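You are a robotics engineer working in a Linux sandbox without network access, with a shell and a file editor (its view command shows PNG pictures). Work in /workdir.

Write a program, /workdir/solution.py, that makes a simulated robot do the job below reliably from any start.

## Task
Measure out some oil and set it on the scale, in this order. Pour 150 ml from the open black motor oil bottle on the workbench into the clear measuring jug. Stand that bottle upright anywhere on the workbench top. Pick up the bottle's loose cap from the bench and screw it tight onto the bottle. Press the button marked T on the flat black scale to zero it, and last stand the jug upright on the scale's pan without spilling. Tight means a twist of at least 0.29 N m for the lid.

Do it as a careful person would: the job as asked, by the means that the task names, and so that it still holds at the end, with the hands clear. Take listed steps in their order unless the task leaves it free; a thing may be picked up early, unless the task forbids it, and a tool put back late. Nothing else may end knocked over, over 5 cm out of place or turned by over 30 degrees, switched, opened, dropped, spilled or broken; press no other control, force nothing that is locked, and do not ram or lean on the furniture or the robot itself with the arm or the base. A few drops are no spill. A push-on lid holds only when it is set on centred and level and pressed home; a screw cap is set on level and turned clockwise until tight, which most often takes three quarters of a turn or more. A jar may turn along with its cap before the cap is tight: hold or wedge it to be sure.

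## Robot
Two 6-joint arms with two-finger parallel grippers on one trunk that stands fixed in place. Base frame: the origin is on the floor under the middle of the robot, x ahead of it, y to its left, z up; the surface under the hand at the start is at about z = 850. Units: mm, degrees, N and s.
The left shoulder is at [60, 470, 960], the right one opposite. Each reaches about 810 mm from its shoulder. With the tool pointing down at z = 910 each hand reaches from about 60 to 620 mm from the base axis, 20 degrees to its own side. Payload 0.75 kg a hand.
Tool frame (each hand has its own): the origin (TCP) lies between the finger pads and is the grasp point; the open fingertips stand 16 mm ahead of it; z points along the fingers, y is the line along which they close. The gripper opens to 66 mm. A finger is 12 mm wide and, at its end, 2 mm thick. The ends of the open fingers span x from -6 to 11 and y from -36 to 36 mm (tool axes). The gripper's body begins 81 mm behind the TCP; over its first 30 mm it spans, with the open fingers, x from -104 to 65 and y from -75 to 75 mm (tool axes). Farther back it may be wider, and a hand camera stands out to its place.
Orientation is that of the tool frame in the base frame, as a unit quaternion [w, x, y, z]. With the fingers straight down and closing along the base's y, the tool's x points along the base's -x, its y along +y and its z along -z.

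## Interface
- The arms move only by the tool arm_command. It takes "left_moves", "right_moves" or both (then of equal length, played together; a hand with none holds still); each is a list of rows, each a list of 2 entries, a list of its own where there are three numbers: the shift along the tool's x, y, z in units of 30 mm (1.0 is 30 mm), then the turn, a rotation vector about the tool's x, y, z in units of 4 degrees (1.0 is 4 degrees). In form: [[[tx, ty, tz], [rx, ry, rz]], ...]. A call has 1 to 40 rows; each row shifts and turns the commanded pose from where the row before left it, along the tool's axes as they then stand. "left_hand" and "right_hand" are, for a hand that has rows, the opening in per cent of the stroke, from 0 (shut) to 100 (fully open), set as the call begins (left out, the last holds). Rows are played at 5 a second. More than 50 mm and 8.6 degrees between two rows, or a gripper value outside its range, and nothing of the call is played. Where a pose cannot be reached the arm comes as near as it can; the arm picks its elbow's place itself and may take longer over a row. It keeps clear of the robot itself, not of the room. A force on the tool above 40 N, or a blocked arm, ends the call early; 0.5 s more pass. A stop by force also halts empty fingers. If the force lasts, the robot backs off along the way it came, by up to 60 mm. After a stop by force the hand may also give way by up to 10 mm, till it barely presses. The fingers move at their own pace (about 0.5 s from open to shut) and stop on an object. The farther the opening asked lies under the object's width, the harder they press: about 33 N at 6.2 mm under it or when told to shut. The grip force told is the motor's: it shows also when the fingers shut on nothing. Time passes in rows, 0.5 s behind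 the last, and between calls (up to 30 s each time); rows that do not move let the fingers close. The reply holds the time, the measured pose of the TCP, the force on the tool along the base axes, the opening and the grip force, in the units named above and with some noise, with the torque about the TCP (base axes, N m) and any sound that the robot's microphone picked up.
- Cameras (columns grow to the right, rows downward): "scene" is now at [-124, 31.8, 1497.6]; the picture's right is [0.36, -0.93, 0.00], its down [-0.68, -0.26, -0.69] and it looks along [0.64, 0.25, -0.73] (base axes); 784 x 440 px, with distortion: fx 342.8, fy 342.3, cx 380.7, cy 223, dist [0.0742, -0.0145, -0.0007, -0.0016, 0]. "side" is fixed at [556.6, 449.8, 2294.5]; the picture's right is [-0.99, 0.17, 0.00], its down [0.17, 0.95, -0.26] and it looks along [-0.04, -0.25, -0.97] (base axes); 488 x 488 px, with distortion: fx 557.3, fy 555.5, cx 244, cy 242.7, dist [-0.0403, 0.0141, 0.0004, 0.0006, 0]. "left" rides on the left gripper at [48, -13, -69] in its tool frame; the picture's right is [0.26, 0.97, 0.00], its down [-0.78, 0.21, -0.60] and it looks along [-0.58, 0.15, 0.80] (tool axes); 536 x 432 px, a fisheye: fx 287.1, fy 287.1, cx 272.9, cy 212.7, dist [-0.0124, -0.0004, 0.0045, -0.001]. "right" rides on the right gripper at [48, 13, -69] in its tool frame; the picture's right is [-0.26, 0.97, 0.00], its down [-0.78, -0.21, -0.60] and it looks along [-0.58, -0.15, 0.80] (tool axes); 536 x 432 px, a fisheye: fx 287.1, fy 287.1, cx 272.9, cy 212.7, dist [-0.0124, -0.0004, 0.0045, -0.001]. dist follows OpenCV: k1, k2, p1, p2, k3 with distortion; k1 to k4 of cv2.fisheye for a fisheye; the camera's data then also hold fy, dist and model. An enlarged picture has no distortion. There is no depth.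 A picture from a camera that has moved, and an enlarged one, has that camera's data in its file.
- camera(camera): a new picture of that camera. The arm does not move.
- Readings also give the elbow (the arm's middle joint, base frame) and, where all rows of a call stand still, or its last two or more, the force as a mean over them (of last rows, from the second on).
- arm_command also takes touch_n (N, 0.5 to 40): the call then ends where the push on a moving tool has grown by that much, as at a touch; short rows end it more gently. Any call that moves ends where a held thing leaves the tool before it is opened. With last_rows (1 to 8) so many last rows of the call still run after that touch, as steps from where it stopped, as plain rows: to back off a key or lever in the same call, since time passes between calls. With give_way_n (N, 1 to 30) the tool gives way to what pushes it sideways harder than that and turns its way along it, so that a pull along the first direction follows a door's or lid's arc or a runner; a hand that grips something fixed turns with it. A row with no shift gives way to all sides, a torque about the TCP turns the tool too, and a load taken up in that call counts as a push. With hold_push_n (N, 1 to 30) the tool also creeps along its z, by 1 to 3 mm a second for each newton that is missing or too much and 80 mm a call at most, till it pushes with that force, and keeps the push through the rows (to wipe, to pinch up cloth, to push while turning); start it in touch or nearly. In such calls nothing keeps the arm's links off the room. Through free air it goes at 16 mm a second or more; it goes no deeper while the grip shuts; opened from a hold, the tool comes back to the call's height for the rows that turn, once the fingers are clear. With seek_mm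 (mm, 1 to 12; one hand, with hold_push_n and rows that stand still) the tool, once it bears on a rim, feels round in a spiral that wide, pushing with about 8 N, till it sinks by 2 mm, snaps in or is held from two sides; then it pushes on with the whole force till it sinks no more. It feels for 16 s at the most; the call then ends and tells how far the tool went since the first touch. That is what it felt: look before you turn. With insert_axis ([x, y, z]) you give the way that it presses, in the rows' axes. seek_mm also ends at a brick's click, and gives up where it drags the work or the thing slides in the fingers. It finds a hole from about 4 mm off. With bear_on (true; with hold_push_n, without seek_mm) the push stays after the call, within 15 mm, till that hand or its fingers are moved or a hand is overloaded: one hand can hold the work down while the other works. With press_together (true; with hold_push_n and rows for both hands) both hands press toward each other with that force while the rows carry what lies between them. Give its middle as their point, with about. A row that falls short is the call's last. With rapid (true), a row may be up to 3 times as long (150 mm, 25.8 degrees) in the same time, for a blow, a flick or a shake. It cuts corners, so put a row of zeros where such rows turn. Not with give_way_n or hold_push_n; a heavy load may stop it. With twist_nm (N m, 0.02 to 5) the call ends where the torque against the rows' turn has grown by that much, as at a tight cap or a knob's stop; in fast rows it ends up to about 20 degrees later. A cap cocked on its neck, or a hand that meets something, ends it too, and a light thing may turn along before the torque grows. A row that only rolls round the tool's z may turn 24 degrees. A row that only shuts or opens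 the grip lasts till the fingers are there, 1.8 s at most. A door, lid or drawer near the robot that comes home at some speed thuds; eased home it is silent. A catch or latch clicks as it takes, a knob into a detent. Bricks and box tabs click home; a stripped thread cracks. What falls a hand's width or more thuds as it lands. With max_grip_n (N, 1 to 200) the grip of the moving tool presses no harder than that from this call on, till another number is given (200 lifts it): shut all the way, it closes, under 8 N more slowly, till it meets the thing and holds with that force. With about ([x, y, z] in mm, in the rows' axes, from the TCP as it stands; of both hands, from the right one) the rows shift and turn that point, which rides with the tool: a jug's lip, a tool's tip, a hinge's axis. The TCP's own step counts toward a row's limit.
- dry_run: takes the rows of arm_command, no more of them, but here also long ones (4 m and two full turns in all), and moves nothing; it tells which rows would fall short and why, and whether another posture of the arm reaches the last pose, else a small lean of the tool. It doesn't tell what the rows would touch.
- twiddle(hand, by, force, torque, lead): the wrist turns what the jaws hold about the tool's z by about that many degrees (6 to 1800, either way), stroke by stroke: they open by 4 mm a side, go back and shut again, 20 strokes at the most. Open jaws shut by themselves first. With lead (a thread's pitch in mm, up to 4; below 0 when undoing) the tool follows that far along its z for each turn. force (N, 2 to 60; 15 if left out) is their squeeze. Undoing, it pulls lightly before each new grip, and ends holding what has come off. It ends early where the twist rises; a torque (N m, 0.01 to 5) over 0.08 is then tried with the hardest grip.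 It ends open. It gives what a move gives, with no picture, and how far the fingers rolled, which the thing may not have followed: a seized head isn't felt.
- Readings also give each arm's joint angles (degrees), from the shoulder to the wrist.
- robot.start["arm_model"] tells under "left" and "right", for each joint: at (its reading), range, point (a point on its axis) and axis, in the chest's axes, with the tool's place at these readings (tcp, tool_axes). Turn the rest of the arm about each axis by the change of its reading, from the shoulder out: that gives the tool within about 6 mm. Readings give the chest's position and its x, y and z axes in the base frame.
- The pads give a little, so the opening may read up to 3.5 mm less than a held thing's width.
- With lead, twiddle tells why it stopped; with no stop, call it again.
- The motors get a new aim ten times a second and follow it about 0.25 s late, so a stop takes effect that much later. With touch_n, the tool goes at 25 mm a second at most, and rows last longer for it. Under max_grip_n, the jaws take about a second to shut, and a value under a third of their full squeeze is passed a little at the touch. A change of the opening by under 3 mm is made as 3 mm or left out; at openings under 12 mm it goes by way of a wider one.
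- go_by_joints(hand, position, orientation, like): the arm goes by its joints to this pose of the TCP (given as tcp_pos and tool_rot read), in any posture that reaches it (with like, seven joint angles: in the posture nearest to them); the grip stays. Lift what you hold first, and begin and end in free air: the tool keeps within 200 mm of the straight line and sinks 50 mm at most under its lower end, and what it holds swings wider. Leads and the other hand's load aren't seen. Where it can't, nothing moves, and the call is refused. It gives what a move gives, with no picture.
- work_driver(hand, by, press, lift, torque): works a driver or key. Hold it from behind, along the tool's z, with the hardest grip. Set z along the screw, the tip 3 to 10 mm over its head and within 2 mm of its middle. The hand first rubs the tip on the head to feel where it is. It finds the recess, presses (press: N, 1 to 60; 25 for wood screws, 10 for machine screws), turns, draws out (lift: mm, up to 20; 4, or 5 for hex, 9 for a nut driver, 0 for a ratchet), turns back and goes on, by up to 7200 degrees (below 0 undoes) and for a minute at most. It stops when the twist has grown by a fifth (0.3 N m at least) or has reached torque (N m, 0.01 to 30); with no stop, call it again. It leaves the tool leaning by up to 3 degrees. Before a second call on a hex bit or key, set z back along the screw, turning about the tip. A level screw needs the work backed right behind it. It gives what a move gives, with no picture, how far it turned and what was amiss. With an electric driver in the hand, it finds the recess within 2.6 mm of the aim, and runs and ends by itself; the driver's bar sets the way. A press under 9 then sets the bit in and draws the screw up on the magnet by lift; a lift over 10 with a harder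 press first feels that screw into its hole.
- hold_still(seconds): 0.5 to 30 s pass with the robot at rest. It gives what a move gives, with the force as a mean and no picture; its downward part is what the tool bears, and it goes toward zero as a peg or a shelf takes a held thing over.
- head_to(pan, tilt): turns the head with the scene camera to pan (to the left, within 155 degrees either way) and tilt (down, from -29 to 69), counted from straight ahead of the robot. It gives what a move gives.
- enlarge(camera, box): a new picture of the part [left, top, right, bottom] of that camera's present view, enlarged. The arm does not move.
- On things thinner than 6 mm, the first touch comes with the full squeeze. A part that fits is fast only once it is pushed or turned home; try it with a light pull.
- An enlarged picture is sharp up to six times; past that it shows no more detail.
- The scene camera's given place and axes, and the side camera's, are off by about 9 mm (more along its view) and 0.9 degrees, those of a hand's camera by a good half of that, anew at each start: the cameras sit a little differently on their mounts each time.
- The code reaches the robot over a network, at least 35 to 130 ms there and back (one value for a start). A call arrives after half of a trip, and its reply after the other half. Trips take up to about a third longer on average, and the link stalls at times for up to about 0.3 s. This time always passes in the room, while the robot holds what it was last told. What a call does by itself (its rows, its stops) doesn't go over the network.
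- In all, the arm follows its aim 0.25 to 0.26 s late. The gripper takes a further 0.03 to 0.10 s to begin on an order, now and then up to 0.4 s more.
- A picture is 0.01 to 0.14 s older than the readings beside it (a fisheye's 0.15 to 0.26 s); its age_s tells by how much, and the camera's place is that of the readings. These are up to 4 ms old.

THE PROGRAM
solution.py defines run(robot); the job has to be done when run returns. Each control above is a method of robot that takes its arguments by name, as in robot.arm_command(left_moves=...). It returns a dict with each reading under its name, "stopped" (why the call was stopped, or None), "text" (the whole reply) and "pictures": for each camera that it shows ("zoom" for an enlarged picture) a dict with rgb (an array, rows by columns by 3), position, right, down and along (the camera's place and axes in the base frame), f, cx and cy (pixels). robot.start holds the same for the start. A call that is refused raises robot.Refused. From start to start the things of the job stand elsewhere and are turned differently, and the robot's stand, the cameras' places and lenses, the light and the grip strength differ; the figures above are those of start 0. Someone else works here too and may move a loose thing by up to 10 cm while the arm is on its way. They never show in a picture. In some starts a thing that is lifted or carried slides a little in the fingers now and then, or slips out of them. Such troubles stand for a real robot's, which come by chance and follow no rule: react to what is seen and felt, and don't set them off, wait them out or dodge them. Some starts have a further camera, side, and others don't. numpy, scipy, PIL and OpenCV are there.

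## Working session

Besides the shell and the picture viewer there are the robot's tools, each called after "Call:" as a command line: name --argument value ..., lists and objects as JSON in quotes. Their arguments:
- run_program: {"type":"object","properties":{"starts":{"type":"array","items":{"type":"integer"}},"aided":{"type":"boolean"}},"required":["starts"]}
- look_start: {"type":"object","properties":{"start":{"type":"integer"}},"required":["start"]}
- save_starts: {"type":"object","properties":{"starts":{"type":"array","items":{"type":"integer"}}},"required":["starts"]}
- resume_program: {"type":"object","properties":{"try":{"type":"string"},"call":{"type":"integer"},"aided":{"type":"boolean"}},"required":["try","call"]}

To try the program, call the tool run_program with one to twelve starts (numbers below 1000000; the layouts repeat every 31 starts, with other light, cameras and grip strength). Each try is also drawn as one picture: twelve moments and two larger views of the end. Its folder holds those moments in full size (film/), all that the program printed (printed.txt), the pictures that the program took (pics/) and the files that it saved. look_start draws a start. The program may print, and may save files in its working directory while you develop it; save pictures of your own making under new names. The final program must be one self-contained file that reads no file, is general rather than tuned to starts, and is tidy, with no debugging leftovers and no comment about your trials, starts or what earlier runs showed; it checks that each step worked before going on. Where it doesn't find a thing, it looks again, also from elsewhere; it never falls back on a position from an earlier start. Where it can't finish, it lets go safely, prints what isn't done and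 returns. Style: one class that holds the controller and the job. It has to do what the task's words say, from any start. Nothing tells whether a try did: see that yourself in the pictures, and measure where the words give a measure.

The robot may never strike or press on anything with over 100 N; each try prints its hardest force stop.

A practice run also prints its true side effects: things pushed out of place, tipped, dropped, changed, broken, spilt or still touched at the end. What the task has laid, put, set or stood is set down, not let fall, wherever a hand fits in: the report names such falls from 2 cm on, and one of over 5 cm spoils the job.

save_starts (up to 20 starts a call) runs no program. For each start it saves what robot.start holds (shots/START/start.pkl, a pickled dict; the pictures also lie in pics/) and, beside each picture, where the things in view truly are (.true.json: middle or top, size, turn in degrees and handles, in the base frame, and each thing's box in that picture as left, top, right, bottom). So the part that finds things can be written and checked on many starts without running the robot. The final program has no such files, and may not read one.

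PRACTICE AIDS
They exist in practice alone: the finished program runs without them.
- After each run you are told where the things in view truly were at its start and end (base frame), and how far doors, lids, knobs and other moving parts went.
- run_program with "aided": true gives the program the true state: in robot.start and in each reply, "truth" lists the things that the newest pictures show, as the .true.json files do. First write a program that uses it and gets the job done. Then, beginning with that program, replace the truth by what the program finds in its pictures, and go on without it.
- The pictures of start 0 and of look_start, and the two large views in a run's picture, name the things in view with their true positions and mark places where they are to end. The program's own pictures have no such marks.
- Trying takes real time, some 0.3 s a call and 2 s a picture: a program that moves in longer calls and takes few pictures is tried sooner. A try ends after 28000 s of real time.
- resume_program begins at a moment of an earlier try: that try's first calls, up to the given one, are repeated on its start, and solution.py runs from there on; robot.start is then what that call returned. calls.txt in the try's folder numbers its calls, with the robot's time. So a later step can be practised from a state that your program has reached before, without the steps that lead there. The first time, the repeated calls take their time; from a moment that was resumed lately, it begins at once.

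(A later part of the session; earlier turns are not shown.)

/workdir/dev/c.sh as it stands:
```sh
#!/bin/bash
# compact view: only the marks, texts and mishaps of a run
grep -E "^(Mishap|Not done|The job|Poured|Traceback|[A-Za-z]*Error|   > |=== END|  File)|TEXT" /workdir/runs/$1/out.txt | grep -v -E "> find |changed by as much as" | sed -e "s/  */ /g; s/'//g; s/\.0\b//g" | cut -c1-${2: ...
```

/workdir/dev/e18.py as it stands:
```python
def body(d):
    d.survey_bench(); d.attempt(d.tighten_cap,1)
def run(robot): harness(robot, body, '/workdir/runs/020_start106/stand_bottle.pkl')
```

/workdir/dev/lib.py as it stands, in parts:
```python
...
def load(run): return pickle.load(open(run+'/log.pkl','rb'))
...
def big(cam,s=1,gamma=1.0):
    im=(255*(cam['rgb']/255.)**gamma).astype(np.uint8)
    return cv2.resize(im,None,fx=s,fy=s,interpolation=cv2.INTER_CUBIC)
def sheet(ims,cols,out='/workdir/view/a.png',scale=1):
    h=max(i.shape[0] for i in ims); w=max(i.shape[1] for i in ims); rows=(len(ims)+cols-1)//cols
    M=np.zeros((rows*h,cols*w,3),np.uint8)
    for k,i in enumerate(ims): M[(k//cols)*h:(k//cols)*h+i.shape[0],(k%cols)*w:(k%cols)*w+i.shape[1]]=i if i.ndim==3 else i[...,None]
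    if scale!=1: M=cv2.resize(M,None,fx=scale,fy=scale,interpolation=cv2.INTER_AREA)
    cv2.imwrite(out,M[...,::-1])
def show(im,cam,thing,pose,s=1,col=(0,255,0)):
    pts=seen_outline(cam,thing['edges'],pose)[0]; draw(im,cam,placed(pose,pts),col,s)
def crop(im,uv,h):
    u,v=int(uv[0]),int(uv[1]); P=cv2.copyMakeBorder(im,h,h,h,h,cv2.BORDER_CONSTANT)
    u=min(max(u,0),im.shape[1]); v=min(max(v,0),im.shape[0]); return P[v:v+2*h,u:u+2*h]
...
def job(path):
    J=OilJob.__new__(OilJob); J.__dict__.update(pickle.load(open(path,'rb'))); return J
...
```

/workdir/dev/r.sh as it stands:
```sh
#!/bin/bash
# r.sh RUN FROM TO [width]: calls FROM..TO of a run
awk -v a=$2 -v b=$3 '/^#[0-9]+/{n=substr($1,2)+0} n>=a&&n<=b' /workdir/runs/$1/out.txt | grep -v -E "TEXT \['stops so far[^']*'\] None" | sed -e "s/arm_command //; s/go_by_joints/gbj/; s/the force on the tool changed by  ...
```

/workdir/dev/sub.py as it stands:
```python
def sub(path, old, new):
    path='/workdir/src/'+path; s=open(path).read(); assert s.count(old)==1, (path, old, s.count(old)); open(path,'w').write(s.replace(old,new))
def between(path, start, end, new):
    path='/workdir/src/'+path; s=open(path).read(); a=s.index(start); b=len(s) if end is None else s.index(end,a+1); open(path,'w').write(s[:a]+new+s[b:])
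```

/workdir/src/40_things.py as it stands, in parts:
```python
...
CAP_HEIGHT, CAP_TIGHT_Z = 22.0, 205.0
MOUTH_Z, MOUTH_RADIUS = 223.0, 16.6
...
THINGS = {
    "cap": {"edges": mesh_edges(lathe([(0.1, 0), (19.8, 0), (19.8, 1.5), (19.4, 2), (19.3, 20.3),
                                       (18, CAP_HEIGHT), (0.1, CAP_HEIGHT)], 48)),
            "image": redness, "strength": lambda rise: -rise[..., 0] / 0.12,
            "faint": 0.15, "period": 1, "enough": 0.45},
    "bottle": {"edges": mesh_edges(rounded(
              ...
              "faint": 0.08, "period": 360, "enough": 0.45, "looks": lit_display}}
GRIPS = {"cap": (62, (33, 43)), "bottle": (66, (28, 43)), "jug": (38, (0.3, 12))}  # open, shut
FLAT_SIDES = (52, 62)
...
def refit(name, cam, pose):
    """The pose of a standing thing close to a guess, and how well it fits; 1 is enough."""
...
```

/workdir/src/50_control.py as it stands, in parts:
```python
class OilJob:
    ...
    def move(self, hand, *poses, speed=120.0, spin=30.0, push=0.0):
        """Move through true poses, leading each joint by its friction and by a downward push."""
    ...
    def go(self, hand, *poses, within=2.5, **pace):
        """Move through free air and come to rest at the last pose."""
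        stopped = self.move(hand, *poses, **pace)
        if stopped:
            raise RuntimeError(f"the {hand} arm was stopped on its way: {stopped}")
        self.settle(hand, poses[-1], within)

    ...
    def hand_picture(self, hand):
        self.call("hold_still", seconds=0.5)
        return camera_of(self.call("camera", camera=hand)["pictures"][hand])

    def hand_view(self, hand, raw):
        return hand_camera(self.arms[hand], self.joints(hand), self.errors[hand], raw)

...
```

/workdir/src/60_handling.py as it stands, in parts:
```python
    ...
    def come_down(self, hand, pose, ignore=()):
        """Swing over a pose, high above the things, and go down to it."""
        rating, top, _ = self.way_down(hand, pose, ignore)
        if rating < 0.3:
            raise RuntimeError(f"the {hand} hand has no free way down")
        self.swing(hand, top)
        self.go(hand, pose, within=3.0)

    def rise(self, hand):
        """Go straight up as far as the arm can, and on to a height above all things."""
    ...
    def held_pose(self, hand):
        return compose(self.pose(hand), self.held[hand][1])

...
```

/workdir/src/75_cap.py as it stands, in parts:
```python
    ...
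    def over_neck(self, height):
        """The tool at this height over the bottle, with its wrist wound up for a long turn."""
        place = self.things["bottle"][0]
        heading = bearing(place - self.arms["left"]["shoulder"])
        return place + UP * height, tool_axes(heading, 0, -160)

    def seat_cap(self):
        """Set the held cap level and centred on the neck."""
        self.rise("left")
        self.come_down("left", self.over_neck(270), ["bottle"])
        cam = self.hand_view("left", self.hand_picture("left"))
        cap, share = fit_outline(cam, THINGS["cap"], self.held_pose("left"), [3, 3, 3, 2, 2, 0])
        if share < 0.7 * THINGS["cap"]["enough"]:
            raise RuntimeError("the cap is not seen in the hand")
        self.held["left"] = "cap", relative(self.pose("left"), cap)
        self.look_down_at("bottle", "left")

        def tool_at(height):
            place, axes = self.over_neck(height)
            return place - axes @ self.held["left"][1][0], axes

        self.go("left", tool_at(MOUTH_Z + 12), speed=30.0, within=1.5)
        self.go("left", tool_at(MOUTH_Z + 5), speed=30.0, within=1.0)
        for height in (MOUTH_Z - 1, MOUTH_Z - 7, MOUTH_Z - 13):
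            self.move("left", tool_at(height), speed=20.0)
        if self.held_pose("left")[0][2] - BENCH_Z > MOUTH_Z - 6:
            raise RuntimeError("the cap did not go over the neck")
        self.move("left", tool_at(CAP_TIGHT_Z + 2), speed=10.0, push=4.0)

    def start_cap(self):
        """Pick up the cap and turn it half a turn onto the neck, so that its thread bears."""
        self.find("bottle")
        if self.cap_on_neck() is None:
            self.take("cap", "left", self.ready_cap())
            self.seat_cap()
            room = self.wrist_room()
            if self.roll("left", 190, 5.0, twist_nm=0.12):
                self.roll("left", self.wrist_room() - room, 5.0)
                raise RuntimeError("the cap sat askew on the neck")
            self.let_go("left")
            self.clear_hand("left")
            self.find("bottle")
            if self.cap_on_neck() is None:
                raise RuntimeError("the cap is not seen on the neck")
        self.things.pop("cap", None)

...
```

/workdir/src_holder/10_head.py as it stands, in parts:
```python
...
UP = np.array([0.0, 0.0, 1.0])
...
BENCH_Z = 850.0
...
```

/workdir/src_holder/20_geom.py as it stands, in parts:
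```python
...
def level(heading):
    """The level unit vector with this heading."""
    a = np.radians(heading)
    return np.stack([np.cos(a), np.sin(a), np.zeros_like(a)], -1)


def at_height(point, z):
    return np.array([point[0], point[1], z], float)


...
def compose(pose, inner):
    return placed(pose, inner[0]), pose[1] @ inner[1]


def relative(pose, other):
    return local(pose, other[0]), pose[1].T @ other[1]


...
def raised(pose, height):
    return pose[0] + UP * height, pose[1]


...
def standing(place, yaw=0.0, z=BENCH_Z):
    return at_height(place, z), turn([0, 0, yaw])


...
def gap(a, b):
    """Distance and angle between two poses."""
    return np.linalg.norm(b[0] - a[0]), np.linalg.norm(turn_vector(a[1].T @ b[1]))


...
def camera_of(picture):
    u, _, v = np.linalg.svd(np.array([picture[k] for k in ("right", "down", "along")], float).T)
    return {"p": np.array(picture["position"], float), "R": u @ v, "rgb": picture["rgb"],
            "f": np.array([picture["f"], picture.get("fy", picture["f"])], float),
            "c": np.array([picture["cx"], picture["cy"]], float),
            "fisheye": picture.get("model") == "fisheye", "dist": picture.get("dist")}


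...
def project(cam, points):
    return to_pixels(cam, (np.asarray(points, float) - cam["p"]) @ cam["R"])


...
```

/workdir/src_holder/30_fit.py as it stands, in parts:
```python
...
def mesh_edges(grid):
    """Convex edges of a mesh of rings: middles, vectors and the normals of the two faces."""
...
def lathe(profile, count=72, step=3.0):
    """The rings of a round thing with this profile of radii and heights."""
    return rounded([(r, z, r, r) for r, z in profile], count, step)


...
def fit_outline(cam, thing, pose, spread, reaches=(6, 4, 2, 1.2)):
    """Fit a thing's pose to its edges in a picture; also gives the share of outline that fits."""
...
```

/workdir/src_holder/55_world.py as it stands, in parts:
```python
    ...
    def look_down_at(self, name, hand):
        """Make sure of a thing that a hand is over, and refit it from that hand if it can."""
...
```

View /workdir/view/a.png

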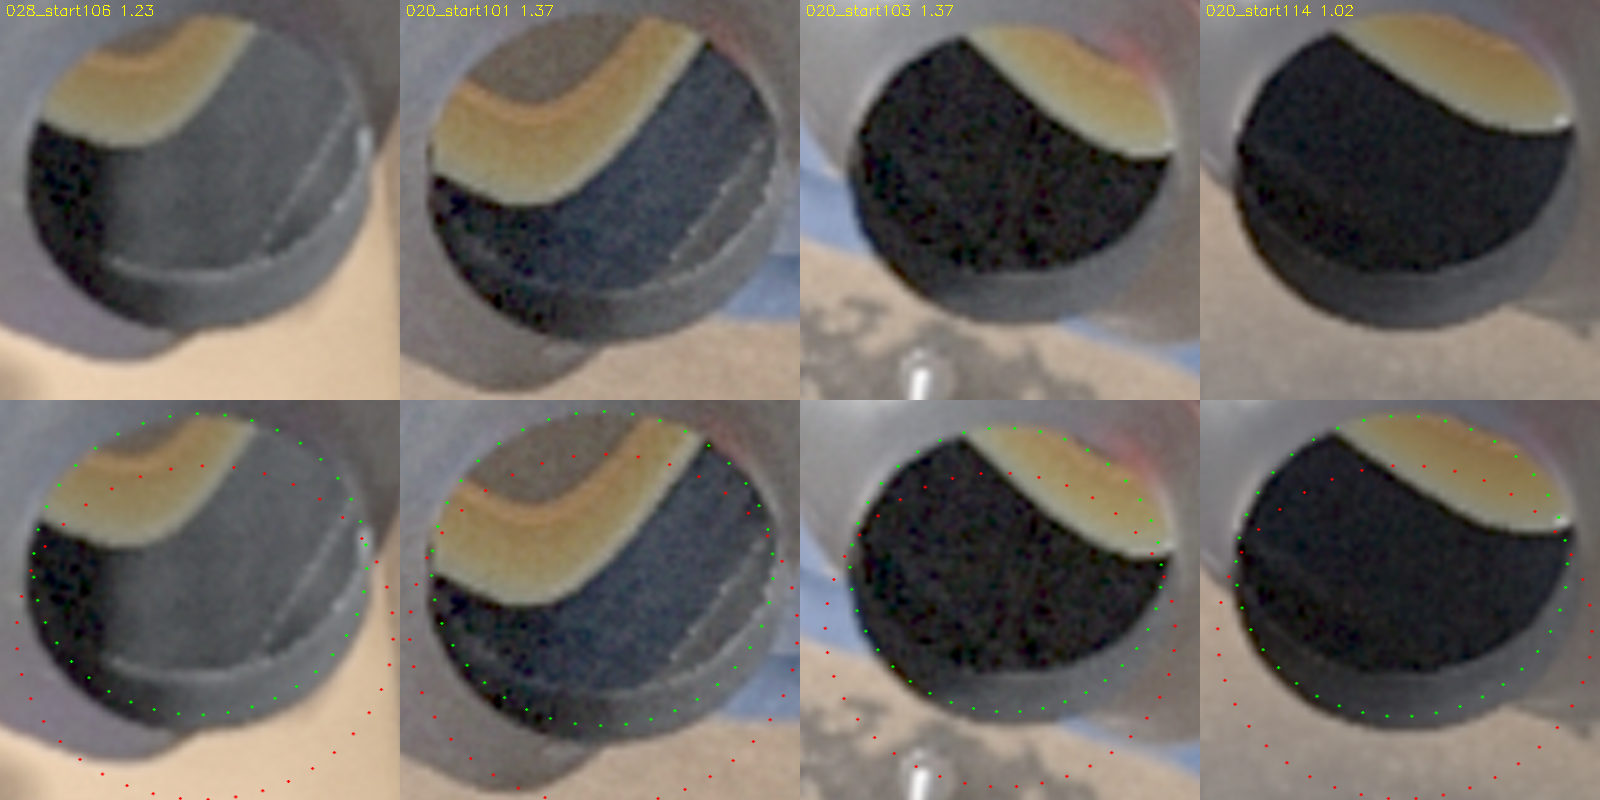

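```bash
cd /workdir && cat > /tmp/ed7.py <<'EOF'
exec(open('/workdir/dev/sub.py').read())
sub('40_things.py','''GRIPS = {''','''MOUTH = dict(THINGS["bottle"], edges=mesh_edges(lathe(
    [(16.7, 205), (16.7, 210), (16.3, 210), (16.3, 199), (19, 192)])))
GRIPS = {''')
between('75_cap.py','    def seat_cap','    def start_cap','''    def centre_on(self, part, height, cam):
        """Take the bottle's place from where a hand's camera sees its mouth or its cap."""
        place, axes = self.things["bottle"]
        guesses = [standing(place + off, 0, BENCH_Z + height)
                   for off in (0, *4 * level(np.arange(0, 360, 60)))]
        pose, share = max((fit_outline(cam, part, guess, [5, 5, 2, 0, 0, 0], (4, 2, 1.2, 1.0))
                           for guess in guesses), key=lambda fit: fit[1])
        if share < 0.8 * part["enough"]:
            raise RuntimeError("the bottle is no longer where it was")
        self.things["bottle"] = at_height(pose[0], BENCH_Z), axes

    def seat_cap(self):
        """Set the held cap level and centred on the neck, feeling for the neck if it is met."""
        def tool_at(height):
            place, axes = self.over_neck(height)
            return place - axes @ self.held["left"][1][0], axes

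        def cap_height():
            return self.held_pose("left")[0][2] - BENCH_Z

        self.rise("left")
        self.come_down("left", compose(self.over_neck(270), standing([-18, 0], 0, 0)), ["bottle"])
        cam = self.hand_view("left", self.hand_picture("left"))
        cap, share = fit_outline(cam, THINGS["cap"], self.held_pose("left"), [3, 3, 3, 2, 2, 0])
        if share < 0.7 * THINGS["cap"]["enough"]:
            raise RuntimeError("the cap is not seen in the hand")
        self.held["left"] = "cap", relative(self.pose("left"), cap)
        self.centre_on(MOUTH, 0, cam)
        self.go("left", tool_at(MOUTH_Z + 14), speed=30.0, within=2.0)
        for off in (0, *1.5 * level(np.array([0, 180, 90, 270]))):
            over = tool_at(MOUTH_Z + 5)
            self.go("left", (over[0] + off, over[1]), speed=30.0, within=1.5)
            self.move("left", raised((over[0] + off, over[1]), -12), speed=15.0)
            if cap_height() < MOUTH_Z - 3.5:
                self.move("left", tool_at(CAP_TIGHT_Z + 2), speed=15.0, push=3.0)
                return
        raise RuntimeError("the cap did not go over the neck")

''')
sub('75_cap.py','''        self.look_down_at("bottle", "left")
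        self.descend''','''        self.centre_on(THINGS["cap"], CAP_TIGHT_Z, self.hand_view("left", self.hand_picture("left")))
        self.descend''')
EOF
python3 /tmp/ed7.py; cat > dev/v22.py <<'EOF'
exec(open('dev/lib.py').read())
ims=[]
for run in sys.argv[1:]:
    L=load('runs/'+run); J=job([f for f in glob.glob(f'runs/{run}/*.pkl') if 'log' not in f][0])
    for e in L:
        if 'left' in e[3] and 1105<e[2]['left_tcp_pos'][2]<1135 and e[1]!='prepare':
            J.state=e[2]; cam=J.hand_view('left',camera_of(e[3]['left'])); t=e[4]['motor oil bottle']
            pose,fit=refit('bottle',cam,standing(J.pose('left')[0],t['yaw']))
            res=[fit_outline(cam,MOUTH,standing(pose[0]+off),[5,5,2,0,0,0],(4,2,1.2,1.0)) for off in (0,*4*level(np.arange(0,360,60)))]
            p,sh=max(res,key=lambda r:r[1]); print(run,e[0],e[2]['left_opening'],'body',pose[0][:2],round(fit,2),'ring',p[0],round(sh,2),'agree',sum(gap(r[0],p)[0]<0.7 for r in res),'2nd',round(max([r[1] for r in res if gap(r[0],p)[0]>1]+[0]),2),'true',t['centre'][:2])
            s=4; im=big(cam,s,0.5); show(im,cam,MOUTH,p,s); uv=project(cam,pose[0]+UP*210)*s; ims.append(crop(im,uv,170))
sheet(ims,5)
EOF
python3 dev/v22.py 028_start106 020_start100 020_start101 020_start103 020_start106 020_start110 020_start114
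```

```text
028_start106 13 65.9 body [420.82 298.96] 1.23 ring [420.53 298.83 850.82] 0.87 agree 7 2nd 0 true [419.0, 304.0]
028_start106 50 37.8 body [425.22 624.11] 0.85 ring [427.21 624.49 850.1 ] 0.69 agree 4 2nd 0.45 true [424.0, 632.0]
028_start106 53 37.8 body [425.04 623.99] 0.9 ring [427.22 624.35 850.19] 0.68 agree 4 2nd 0.49 true [424.0, 632.0]
020_start100 93 66.0 body [503.72 381.72] 1.09 ring [501.75 381.88 851.37] 0.82 agree 5 2nd 0.5 true [503.0, 384.0]
020_start100 135 65.6 body [503.76 382.26] 1.15 ring [502.4  382.41 851.03] 0.84 agree 6 2nd 0 true [503.0, 384.0]
020_start100 175 66.0 body [503.59 382.31] 1.2 ring [502.21 382.41 850.86] 0.86 agree 4 2nd 0 true [503.0, 384.0]
020_start101 95 65.9 body [433.8  373.62] 1.37 ring [433.35 373.94 851.65] 0.95 agree 6 2nd 0 true [434.0, 376.0]
020_start101 197 37.7 body [452.12 333.2 ] 1.2 ring [451.81 333.05 849.79] 0.61 agree 1 2nd 0.53 true [452.0, 336.0]
020_start101 199 37.7 body [452.14 333.08] 1.12 ring [451.95 333.22 850.18] 0.58 agree 1 2nd 0.49 true [452.0, 336.0]
020_start103 96 65.9 body [421.45 517.13] 1.37 ring [420.99 517.9  850.4 ] 0.79 agree 6 2nd 0 true [433.0, 515.0]
020_start103 197 37.6 body [454.48 329.84] 1.04 ring [454.56 329.64 850.  ] 0.47 agree 1 2nd 0.42 true [466.0, 328.0]
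020_start103 199 37.6 body [454.41 329.84] 1.11 ring [459.4  325.55 849.84] 0.51 agree 1 2nd 0.51 true [466.0, 328.0]
020_start106 95 65.9 body [440.58 493.15] 0.99 ring [438.66 492.65 851.05] 0.83 agree 5 2nd 0 true [437.0, 499.0]
020_start106 226 38.1 body [420.65 297.51] 1.11 ring [421.46 297.42 850.58] 0.64 agree 3 2nd 0.49 true [419.0, 304.0]
020_start106 228 38.1 body [420.6  297.55] 1.09 ring [421.39 297.55 850.56] 0.59 agree 2 2nd 0.48 true [419.0, 304.0]
020_start114 95 66.0 body [438.69 468.23] 1.02 ring [437.86 468.65 851.4 ] 0.87 agree 6 2nd 0 true [431.0, 470.0]
020_start114 220 37.7 body [442.14 242.99] 1.09 ring [442.58 243.32 850.18] 0.62 agree 4 2nd 0.44 true [435.0, 245.0]
020_start114 222 37.7 body [442.12 243.09] 1.11 ring [442.56 243.46 850.15] 0.61 agree 4 2nd 0.41 true [435.0, 245.0]
```

View /workdir/view/a.png

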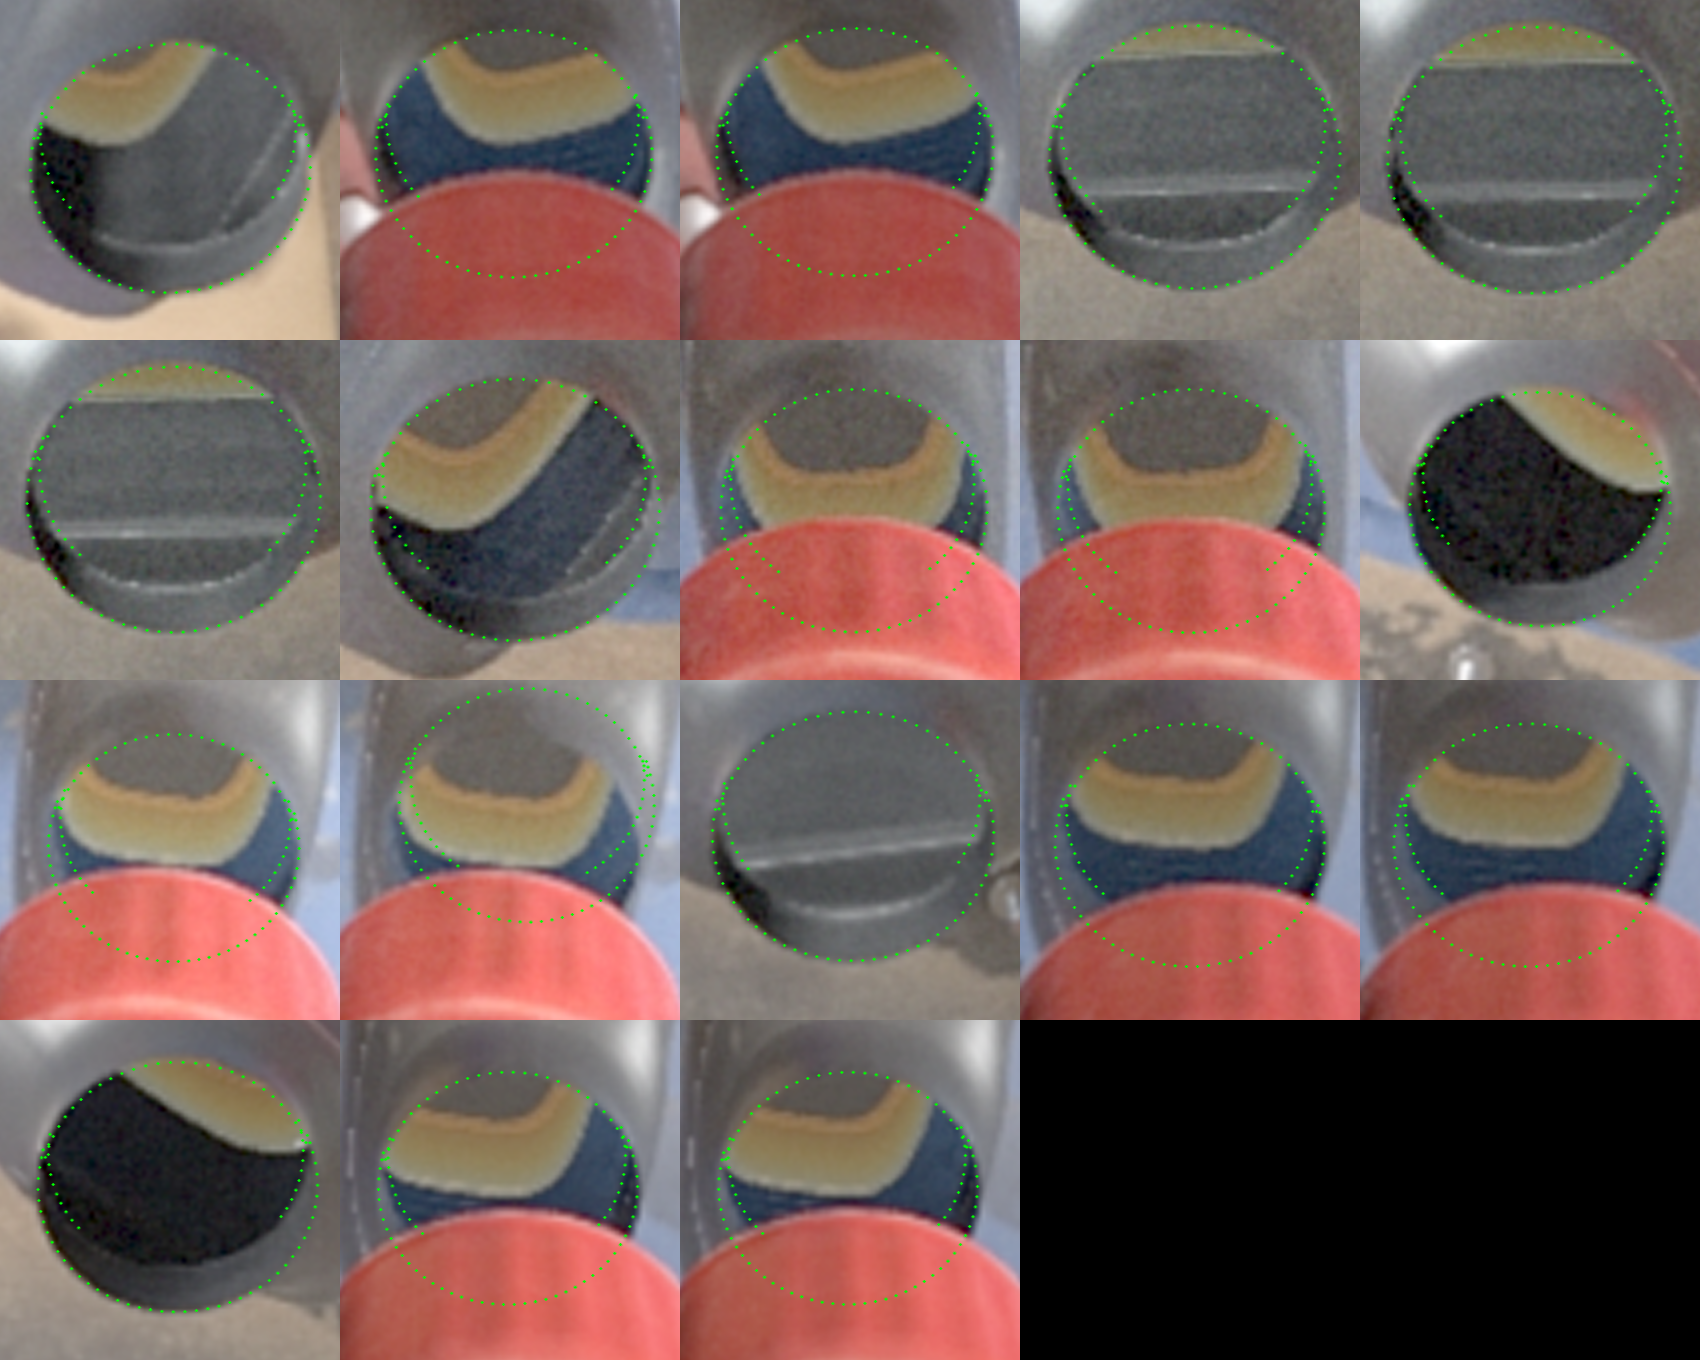

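```bash
cd /workdir && sed -i 's/(16.3, 199), (19, 192)\]/(16.3, 199), (22, 197)]/' src/40_things.py && sed -i 's/standing(\[-18, 0\], 0, 0)/standing([-21, 0], 0, 0)/' src/75_cap.py && cat >> dev/full.py <<'EOF'
_fo=fit_outline
def fit_outline(cam,thing,pose,spread,*a):
    r=_fo(cam,thing,pose,spread,*a)
    if cam['fisheye'] and list(spread[:3]) in([5,5,2],[3,3,3]): print(f"   ~ part {r[0][0]} {r[1]:.2f}")
    return r
EOF
python3 dev/v22.py 028_start106 020_start100 020_start114 | cut -c1-120; dev/b.sh dev/e18.py
```

```text
028_start106 13 65.9 body [420.82 298.96] 1.23 ring [420.37 298.86 851.01] 0.83 agree 7 2nd 0 true [419.0, 304.0]
028_start106 50 37.8 body [425.22 624.11] 0.85 ring [427.21 624.48 850.1 ] 0.61 agree 4 2nd 0.45 true [424.0, 632.0]
028_start106 53 37.8 body [425.04 623.99] 0.9 ring [427.25 624.46 850.35] 0.6 agree 4 2nd 0.45 true [424.0, 632.0]
020_start100 93 66.0 body [503.72 381.72] 1.09 ring [501.73 381.89 851.31] 0.84 agree 5 2nd 0.47 true [503.0, 384.0]
020_start100 135 65.6 body [503.76 382.26] 1.15 ring [501.94 382.34 851.59] 0.87 agree 5 2nd 0.51 true [503.0, 384.0]
020_start100 175 66.0 body [503.59 382.31] 1.2 ring [501.7  382.36 851.4 ] 0.86 agree 5 2nd 0.6 true [503.0, 384.0]
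020_start114 95 66.0 body [438.69 468.23] 1.02 ring [437.76 468.59 851.49] 0.9 agree 6 2nd 0.81 true [431.0, 470.0]
020_start114 220 37.7 body [442.14 242.99] 1.09 ring [442.68 243.3  850.33] 0.55 agree 4 2nd 0.45 true [435.0, 245.0]
020_start114 222 37.7 body [442.12 243.09] 1.11 ring [442.57 243.48 850.17] 0.54 agree 4 2nd 0.44 true [435.0, 245.0]
built
```

Call:
resume_program --try "020_start106" --call 169 --aided true

```text
start 106: the program ran to its end; ended at 375 s after 98 calls; force stops 0; side effects: none; picture: runs/029_start106/film.png
truly, at the start (base frame, mm): motor oil bottle middle [437.0, 499.0, 961.0], turned 116.0 degrees; measuring jug middle [366.0, 196.0, 922.0], turned 5.0 degrees; parts scale tare button middle [264.0, -95.0, 869.0], slid to -0.0 (shut 0.0, open 2.0); parts scale pan top [368.0, -40.0, 868.0], turned -90.0 degrees; lid middle [300.0, 320.0, 861.0], turned -90.0 degrees; spare purple pack release button middle [553.0, -652.0, 892.0], slid to -0.0 (shut 0.0, open 3.0); battery terminal clamp middle [582.0, -408.0, 859.0], turned -98.0 degrees; terminal clamp bolt middle [581.0, -388.0, 861.0], turned to -0.0 degrees (shut 0.0, open 720.0); red box flap middle [577.0, -390.0, 851.0], turned -90.0 degrees; round cream release button middle [624.0, -386.0, 900.0], slid to -0.0 (shut 0.0, open 4.0); plastic tag middle [531.0, -269.0, 851.0], turned -90.0 degrees; spare purple pack middle [600.0, -645.0, 875.0], turned -82.0 degrees
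truly, at the end (base frame, mm): motor oil bottle middle [421.0, 626.0, 961.0], turned 136.0 degrees; measuring jug middle [363.0, 199.0, 922.0], turned 2.0 degrees; workbench top top [730.0, -170.0, 850.0], turned -90.0 degrees; parts scale tare button middle [264.0, -95.0, 869.0], slid to -0.0 (shut 0.0, open 2.0); parts scale pan top [368.0, -40.0, 868.0], turned -90.0 degrees; lid middle [421.0, 626.0, 1067.0], turned -163.0 degrees; vice jaw middle [220.0, 710.0, 920.0], slid to 0.0 (shut 0.0, open 80.0); vice screw bar middle [145.0, 710.0, 896.0], turned to 0.0 degrees (shut 0.0, open 200.0); spare purple pack release button middle [553.0, -652.0, 892.0], slid to -0.0 (shut 0.0, open 3.0); spare cover bolt middle [530.0, 590.0, 863.0], turned -90.0 degrees
truly, parts that move: parts scale tare button slides from 0 (shut) to 2 (open) mm: -0 at the start, -0 to -0 on the way, -0 at the end; spare purple pack release button slides from 0 (shut) to 3 (open) mm: -0 at the start, -0 to -0 on the way, -0 at the end; terminal clamp bolt turns from 0 (shut) to 720 (open) degrees: -0 at the start, -0 to -0 on the way, -0 at the end; round cream release button slides from 0 (shut) to 4 (open) mm: -0 at the start, -0 to -0 on the way, -0 at the end; vice jaw slides from 0 (shut) to 80 (open) mm: 0 at the start, 0 to 0 on the way, 0 at the end; vice screw bar turns from 0 (shut) to 200 (open) degrees: 0 at the start, 0 to 0 on the way, 0 at the end; purple battery pack release button slides from 0 (shut) to 3 (open) mm: -0 at the start, -0 to -0 on the way, -0 at the end; black card end turns from 0 (shut) to 150 (open) degrees: 0 at the start, 0 to 0 on the way, 0 at the end
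```

```bash
cd /workdir && dev/c.sh 029_start106; dev/r.sh 029_start106 48 66 170
```

```text
 > cap_on_neck None
 > look_down_at bottle [420.6 298.8 850. ] 143.8
 > check_held bottle at [419.6 299.4 863.2] tilt 0.4 tcp-in-thing [ -0.2 -1.1 217.1]
 > check_held bottle at [428.1 628.8 863.4] tilt 0.3 tcp-in-thing [ -0.4 0.4 218.5]
 > put_bottle_at (DONE, {mot: ([423, 631, 961], -147, 0), mea: ([366, 196, 922], 5, 0), lid: ([300, 320, 861], -90, 0)})
 > look_down_at cap [301.3 315.5 850. ] 0
 > cap_on_neck 205.56081778052453
 > start_cap (DONE, {mot: ([421, 626, 961], 136, 0), mea: ([366, 196, 922], 5, 0), lid: ([421, 626, 1067], -163, 0)})
 > look_down_at jug [355.3 192.4 850. ] 4
Mishap: something is in the right hands way.
=== END tighten_cap False {mot: ([421, 626, 961], 136, 0), mea: ([363, 199, 922], 2, 0), par: ([350, -40, 859], -90, 0), lid: ([421, 626, 1067], -163, 0)}
#48 t=290.9 gbj l n=0 p=[ 404.5 620.8 1139.8] q=[-22.9 6.1 66.8 -3.7 108. 157. ] F=[-14.6, -7.0, -12.8] M=[0.1, -0.15, -0.06] o=37.8 g=21.1
#49 t=291.7 l n=1 p=[ 404.8 622.1 1120.5] q=[-23.2 4.7 72.4 -3.7 103.2 157.6] F=[16.5, 6.6, 9.7] M=[-0.25, 0.25, -0.07] o=37.8 g=20.8
 ~ part [ 401.9 621. 1103.7] 0.65
 ~ part [425.3 622.6 850.4] 0.70
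 ~ part [430.6 622.3 850. ] 0.51
 ~ part [427.8 626.8 849.8] 0.53
 ~ part [423.7 626.5 850. ] 0.43
 ~ part [421.9 623.5 850. ] 0.44
 ~ part [426. 620.3 849.9] 0.48
 ~ part [427.4 621.1 850. ] 0.47
#52 t=294.6 l n=5 p=[ 426.6 626. 1103. ] q=[-22.4 8.6 70.7 -3.5 101.2 158.5] F=[-15.6, -5.5, -8.4] M=[-0.06, 0.41, 0.02] o=37.8 g=20.5
#53 t=295.4 l n=1 p=[ 428.8 622.5 1103.7] q=[-21.8 8.6 70.5 -3.7 101.2 158.6] F=[0.9, 0.8, -4.1] M=[-0.22, 0.22, -0.04] o=37.8 g=20.9
#54 t=296.4 l n=2 p=[ 428.2 622.3 1092.7] q=[-21.8 8.1 73.3 -3.7 98.9 158.6] F=[18.4, 5.9, 8.8] M=[-0.13, 0.39, 0.07] o=37.8 g=20.9
#55 t=297.2 l n=1 p=[ 427.1 625. 1095.1] q=[-22.2 8.1 72.9 -3.6 99.2 158.3] F=[-0.8, -0.5, -9.3] M=[0.2, -0.4, 0.02] o=37.8 g=21.3
#56 t=298.0 l n=1 p=[ 427.9 624.7 1095. ] q=[-22.2 8.1 72.9 -3.6 99. 158.3] F=[15.9, 6.9, 8.9] M=[-0.12, 0.42, 0.06] o=37.8 g=20.5
#57 t=299.6 l n=5 p=[ 428.5 623.5 1081. ] q=[-22. 7.9 75.8 -3.6 96.6 158.3] F=[17.3, 7.4, 7.9] M=[-0.1, 0.42, 0.04] o=37.8 g=21.3
#58 t=300.8 l n=3 p=[ 427.1 622.8 1076.2] q=[-22. 7.1 77.8 -3.6 94.9 158.4] F=[15.0, 6.5, 14.0] M=[-0.42, 0.47, -0.01] o=37.8 g=21.1
#59 t=312.2 l n=38 {twist_nm: 0.12} p=[ 424.9 622.8 1074.9] q=[-21.8 7. 78.3 -4. 95. -30.7] F=[7.4, 2.3, 5.4] M=[0.06, 0.49, 0.06] o=37.8 g=20.8
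#60 t=313.4 l n=3 p=[ 424.8 622.9 1074.9] q=[-21.8 7. 78.3 -4. 95. -30.9] F=[-4.3, -0.9, -3.4] M=[0.33, -0.58, 0.01] o=37.8 g=20.8
#61 t=315.0 l n=4 {left_hand: 100.0} p=[ 424.3 622.4 1074.9] q=[-21.8 7. 78.3 -4. 95.2 -31.1] F=[-3.4, -0.2, -2.7] M=[0.23, -0.38, 0.02] o=65.9 g=0.0
#62 t=316.2 l n=3 p=[ 424.4 622.1 1073.2] q=[-21.8 7. 78.6 -4.1 95. -31.1] F=[8.8, 4.2, 8.1] M=[-0.23, 0.37, 0.06] o=65.9 g=0.1
#63 t=317.6 l n=4 {left_hand: 100.0} p=[ 424.3 622.1 1073. ] q=[-21.8 7. 78.6 -4.2 95. -31.3] F=[5.7, 2.1, 4.0] M=[-0.19, 0.25, 0.04] o=65.9 g=0.1
#64 t=319.0 l n=4 p=[ 424.3 622.3 1093.6] q=[-21.8 7.7 73.8 -4.1 99.4 -31.3] F=[-15.8, -5.7, -10.7] M=[0.22, -0.36, 0.03] o=65.9 g=0.0
#65 t=320.4 l n=4 p=[ 423.6 621.8 1144.2] q=[-21.6 10.2 60.3 -4.4 110.1 -31.2] F=[-16.6, -5.2, -13.9] M=[0.1, -0.4, -0.04] o=65.9 g=0.0
#66 t=321.6 gbj l n=0 p=[ 279.8 622.9 1194.3] q=[-34.2 -11.1 75.6 -3.9 116.9 -1.9] F=[9.7, 5.3, 10.3] M=[0.33, -0.31, 0.0] o=65.9 g=0.0
 ~ refit bottle head fit=0.54 moved=1.2,0.9 at [424.8 623.7]
 ~ refit bottle head fit=1.45 moved=3.5,0.3 at [423.2 619.2]
 ~ refit bottle head fit=1.13 moved=0.2,2.3 at [447.5 643.3]
 ~ refit bottle head fit=0.91 moved=2.1,3.2 at [298.8 645.5]
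 ~ refit bottle head fit=0.69 moved=2.1,1.9 at [297.3 670. ]
 > find bottle [423.2 619.2 850. ] 135.3
 > cap_on_neck 205.56081778052453
 > start_cap (DONE, {mot: ([421.0, 626.0, 961.0], 136.0, 0), mea: ([366.0, 196.0, 922.0], 5.0, 0), lid: ([421.0, 626.0, 1067.0], -163.0, 0)})
 ~ refit bottle head fit=1.43 moved=0.0,0.0 at [423.2 619.2]
 > find bottle [423.2 619.2 850. ] 135.3
 ~ refit jug head fit=1.57 moved=0.4,0.3 at [351. 189.5]
 > find jug [351. 189.5 850. ] 5.0
 ~ refit scale head fit=1.44 moved=0.1,0.1 at [350.7 -44. ]
 > find scale [350.7 -44. 850. ] -0.1
```

```bash
cd /workdir && dev/r.sh 029_start106 76 93 170
```

```text
#78 t=350.2 r n=1 {right_hand: 57.57575757575757} p=[ 268.6 -624.1 1194.2] q=[-34.9 -11.9 76.5 0. 116.7 0.3] F=[0.8, -1.4, 2.0] M=[0.04, 0.02, 0.02] o=38.1 g=0.1
#79 t=353.0 gbj r n=0 p=[ 371.3 110.2 1132.3] q=[ 66.9 29.5 52.8 -28.1 44.9 46.9] F=[-7.0, -19.4, -5.7] M=[-0.29, 0.23, -0.16] o=38.1 g=0.0
#80 t=354.6 r n=5 p=[ 385.3 147.9 1028.4] q=[ 66.7 39.1 56.8 -38.6 32.4 60.5] F=[-5.8, -13.9, -0.7] M=[-0.22, 0.08, -0.17] o=38.1 g=0.0
#81 t=355.4 r n=1 p=[ 389.2 146.8 1027.9] q=[ 66.5 39.3 56.7 -39.9 32.5 61.6] F=[-4.5, -13.6, -1.5] M=[0.22, 0.02, 0.2] o=38.1 g=0.1
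 ~ refit jug head fit=1.57 moved=0.1,1.7 at [350.9 189.5]
 ~ refit jug hand fit=1.61 moved=5.3,0.8 at [355.3 192.4]
 > look_down_at jug [355.3 192.4 850. ] 4.0
#85 t=357.9 r n=2 p=[ 391.9 148.5 1012.7] q=[ 66.5 40.8 56.7 -41.6 32.1 64. ] F=[-2.9, -5.1, 3.2] M=[-0.21, 0.15, -0.23] o=38.1 g=0.0
#86 t=358.9 r n=2 p=[393.8 149. 999. ] q=[ 66.5 41.8 57.6 -44.5 31.1 67.5] F=[1.1, 1.8, 5.9] M=[-0.23, 0.13, -0.26] o=38.1 g=0.0
#87 t=360.0 r n=2 p=[393.4 149.8 993.8] q=[ 66.4 41.7 59.4 -47.9 29.1 71.4] F=[4.1, 13.0, 10.1] M=[-0.32, 0.65, -0.11] o=37.5 g=0.0
#88 t=360.8 r n=1 p=[393.1 148.7 994. ] q=[ 66.4 41.5 59.8 -48.5 28.9 71.8] F=[5.9, 13.9, 12.3] M=[-0.23, 0.76, -0.03] o=38.1 g=0.2
Mishap: something is in the right hands way.
#89 t=362.0 l n=3 p=[ 276.3 621.2 1194.6] q=[-34.5 -11.7 76.1 -3.7 117.1 -1.8] F=[1.4, 0.6, 3.1] M=[0.13, -0.01, 0.02] o=65.9 g=0.1
#90 t=363.4 l n=4 {left_hand: 100.0} p=[ 276.3 621.2 1194.5] q=[-34.5 -11.7 76.1 -3.6 117.1 -1.8] F=[0.7, -0.5, 1.9] M=[0.09, -0.02, -0.01] o=65.9 g=0.0
#91 t=364.3 gbj l n=0 p=[ 276.2 621.2 1194.5] q=[-34.5 -11.7 76.1 -3.7 117.1 -1.8] F=[4.5, 3.3, 5.6] M=[-0.05, 0.03, 0.01] o=65.9 g=0.1
#92 t=365.4 r n=3 p=[392. 147.9 993.7] q=[ 66.5 41.3 59.9 -47.8 29.4 71. ] F=[8.3, 18.5, 2.3] M=[-0.07, 0.24, -0.01] o=38.1 g=0.2
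#93 t=367.0 r n=4 {right_hand: 100.0} p=[390.2 148. 993. ] q=[ 66.7 41.2 60.1 -47.7 29.5 70.8] F=[4.2, 10.5, -0.2] M=[0.09, 0.03, 0.16] o=65.9 g=0.1
```

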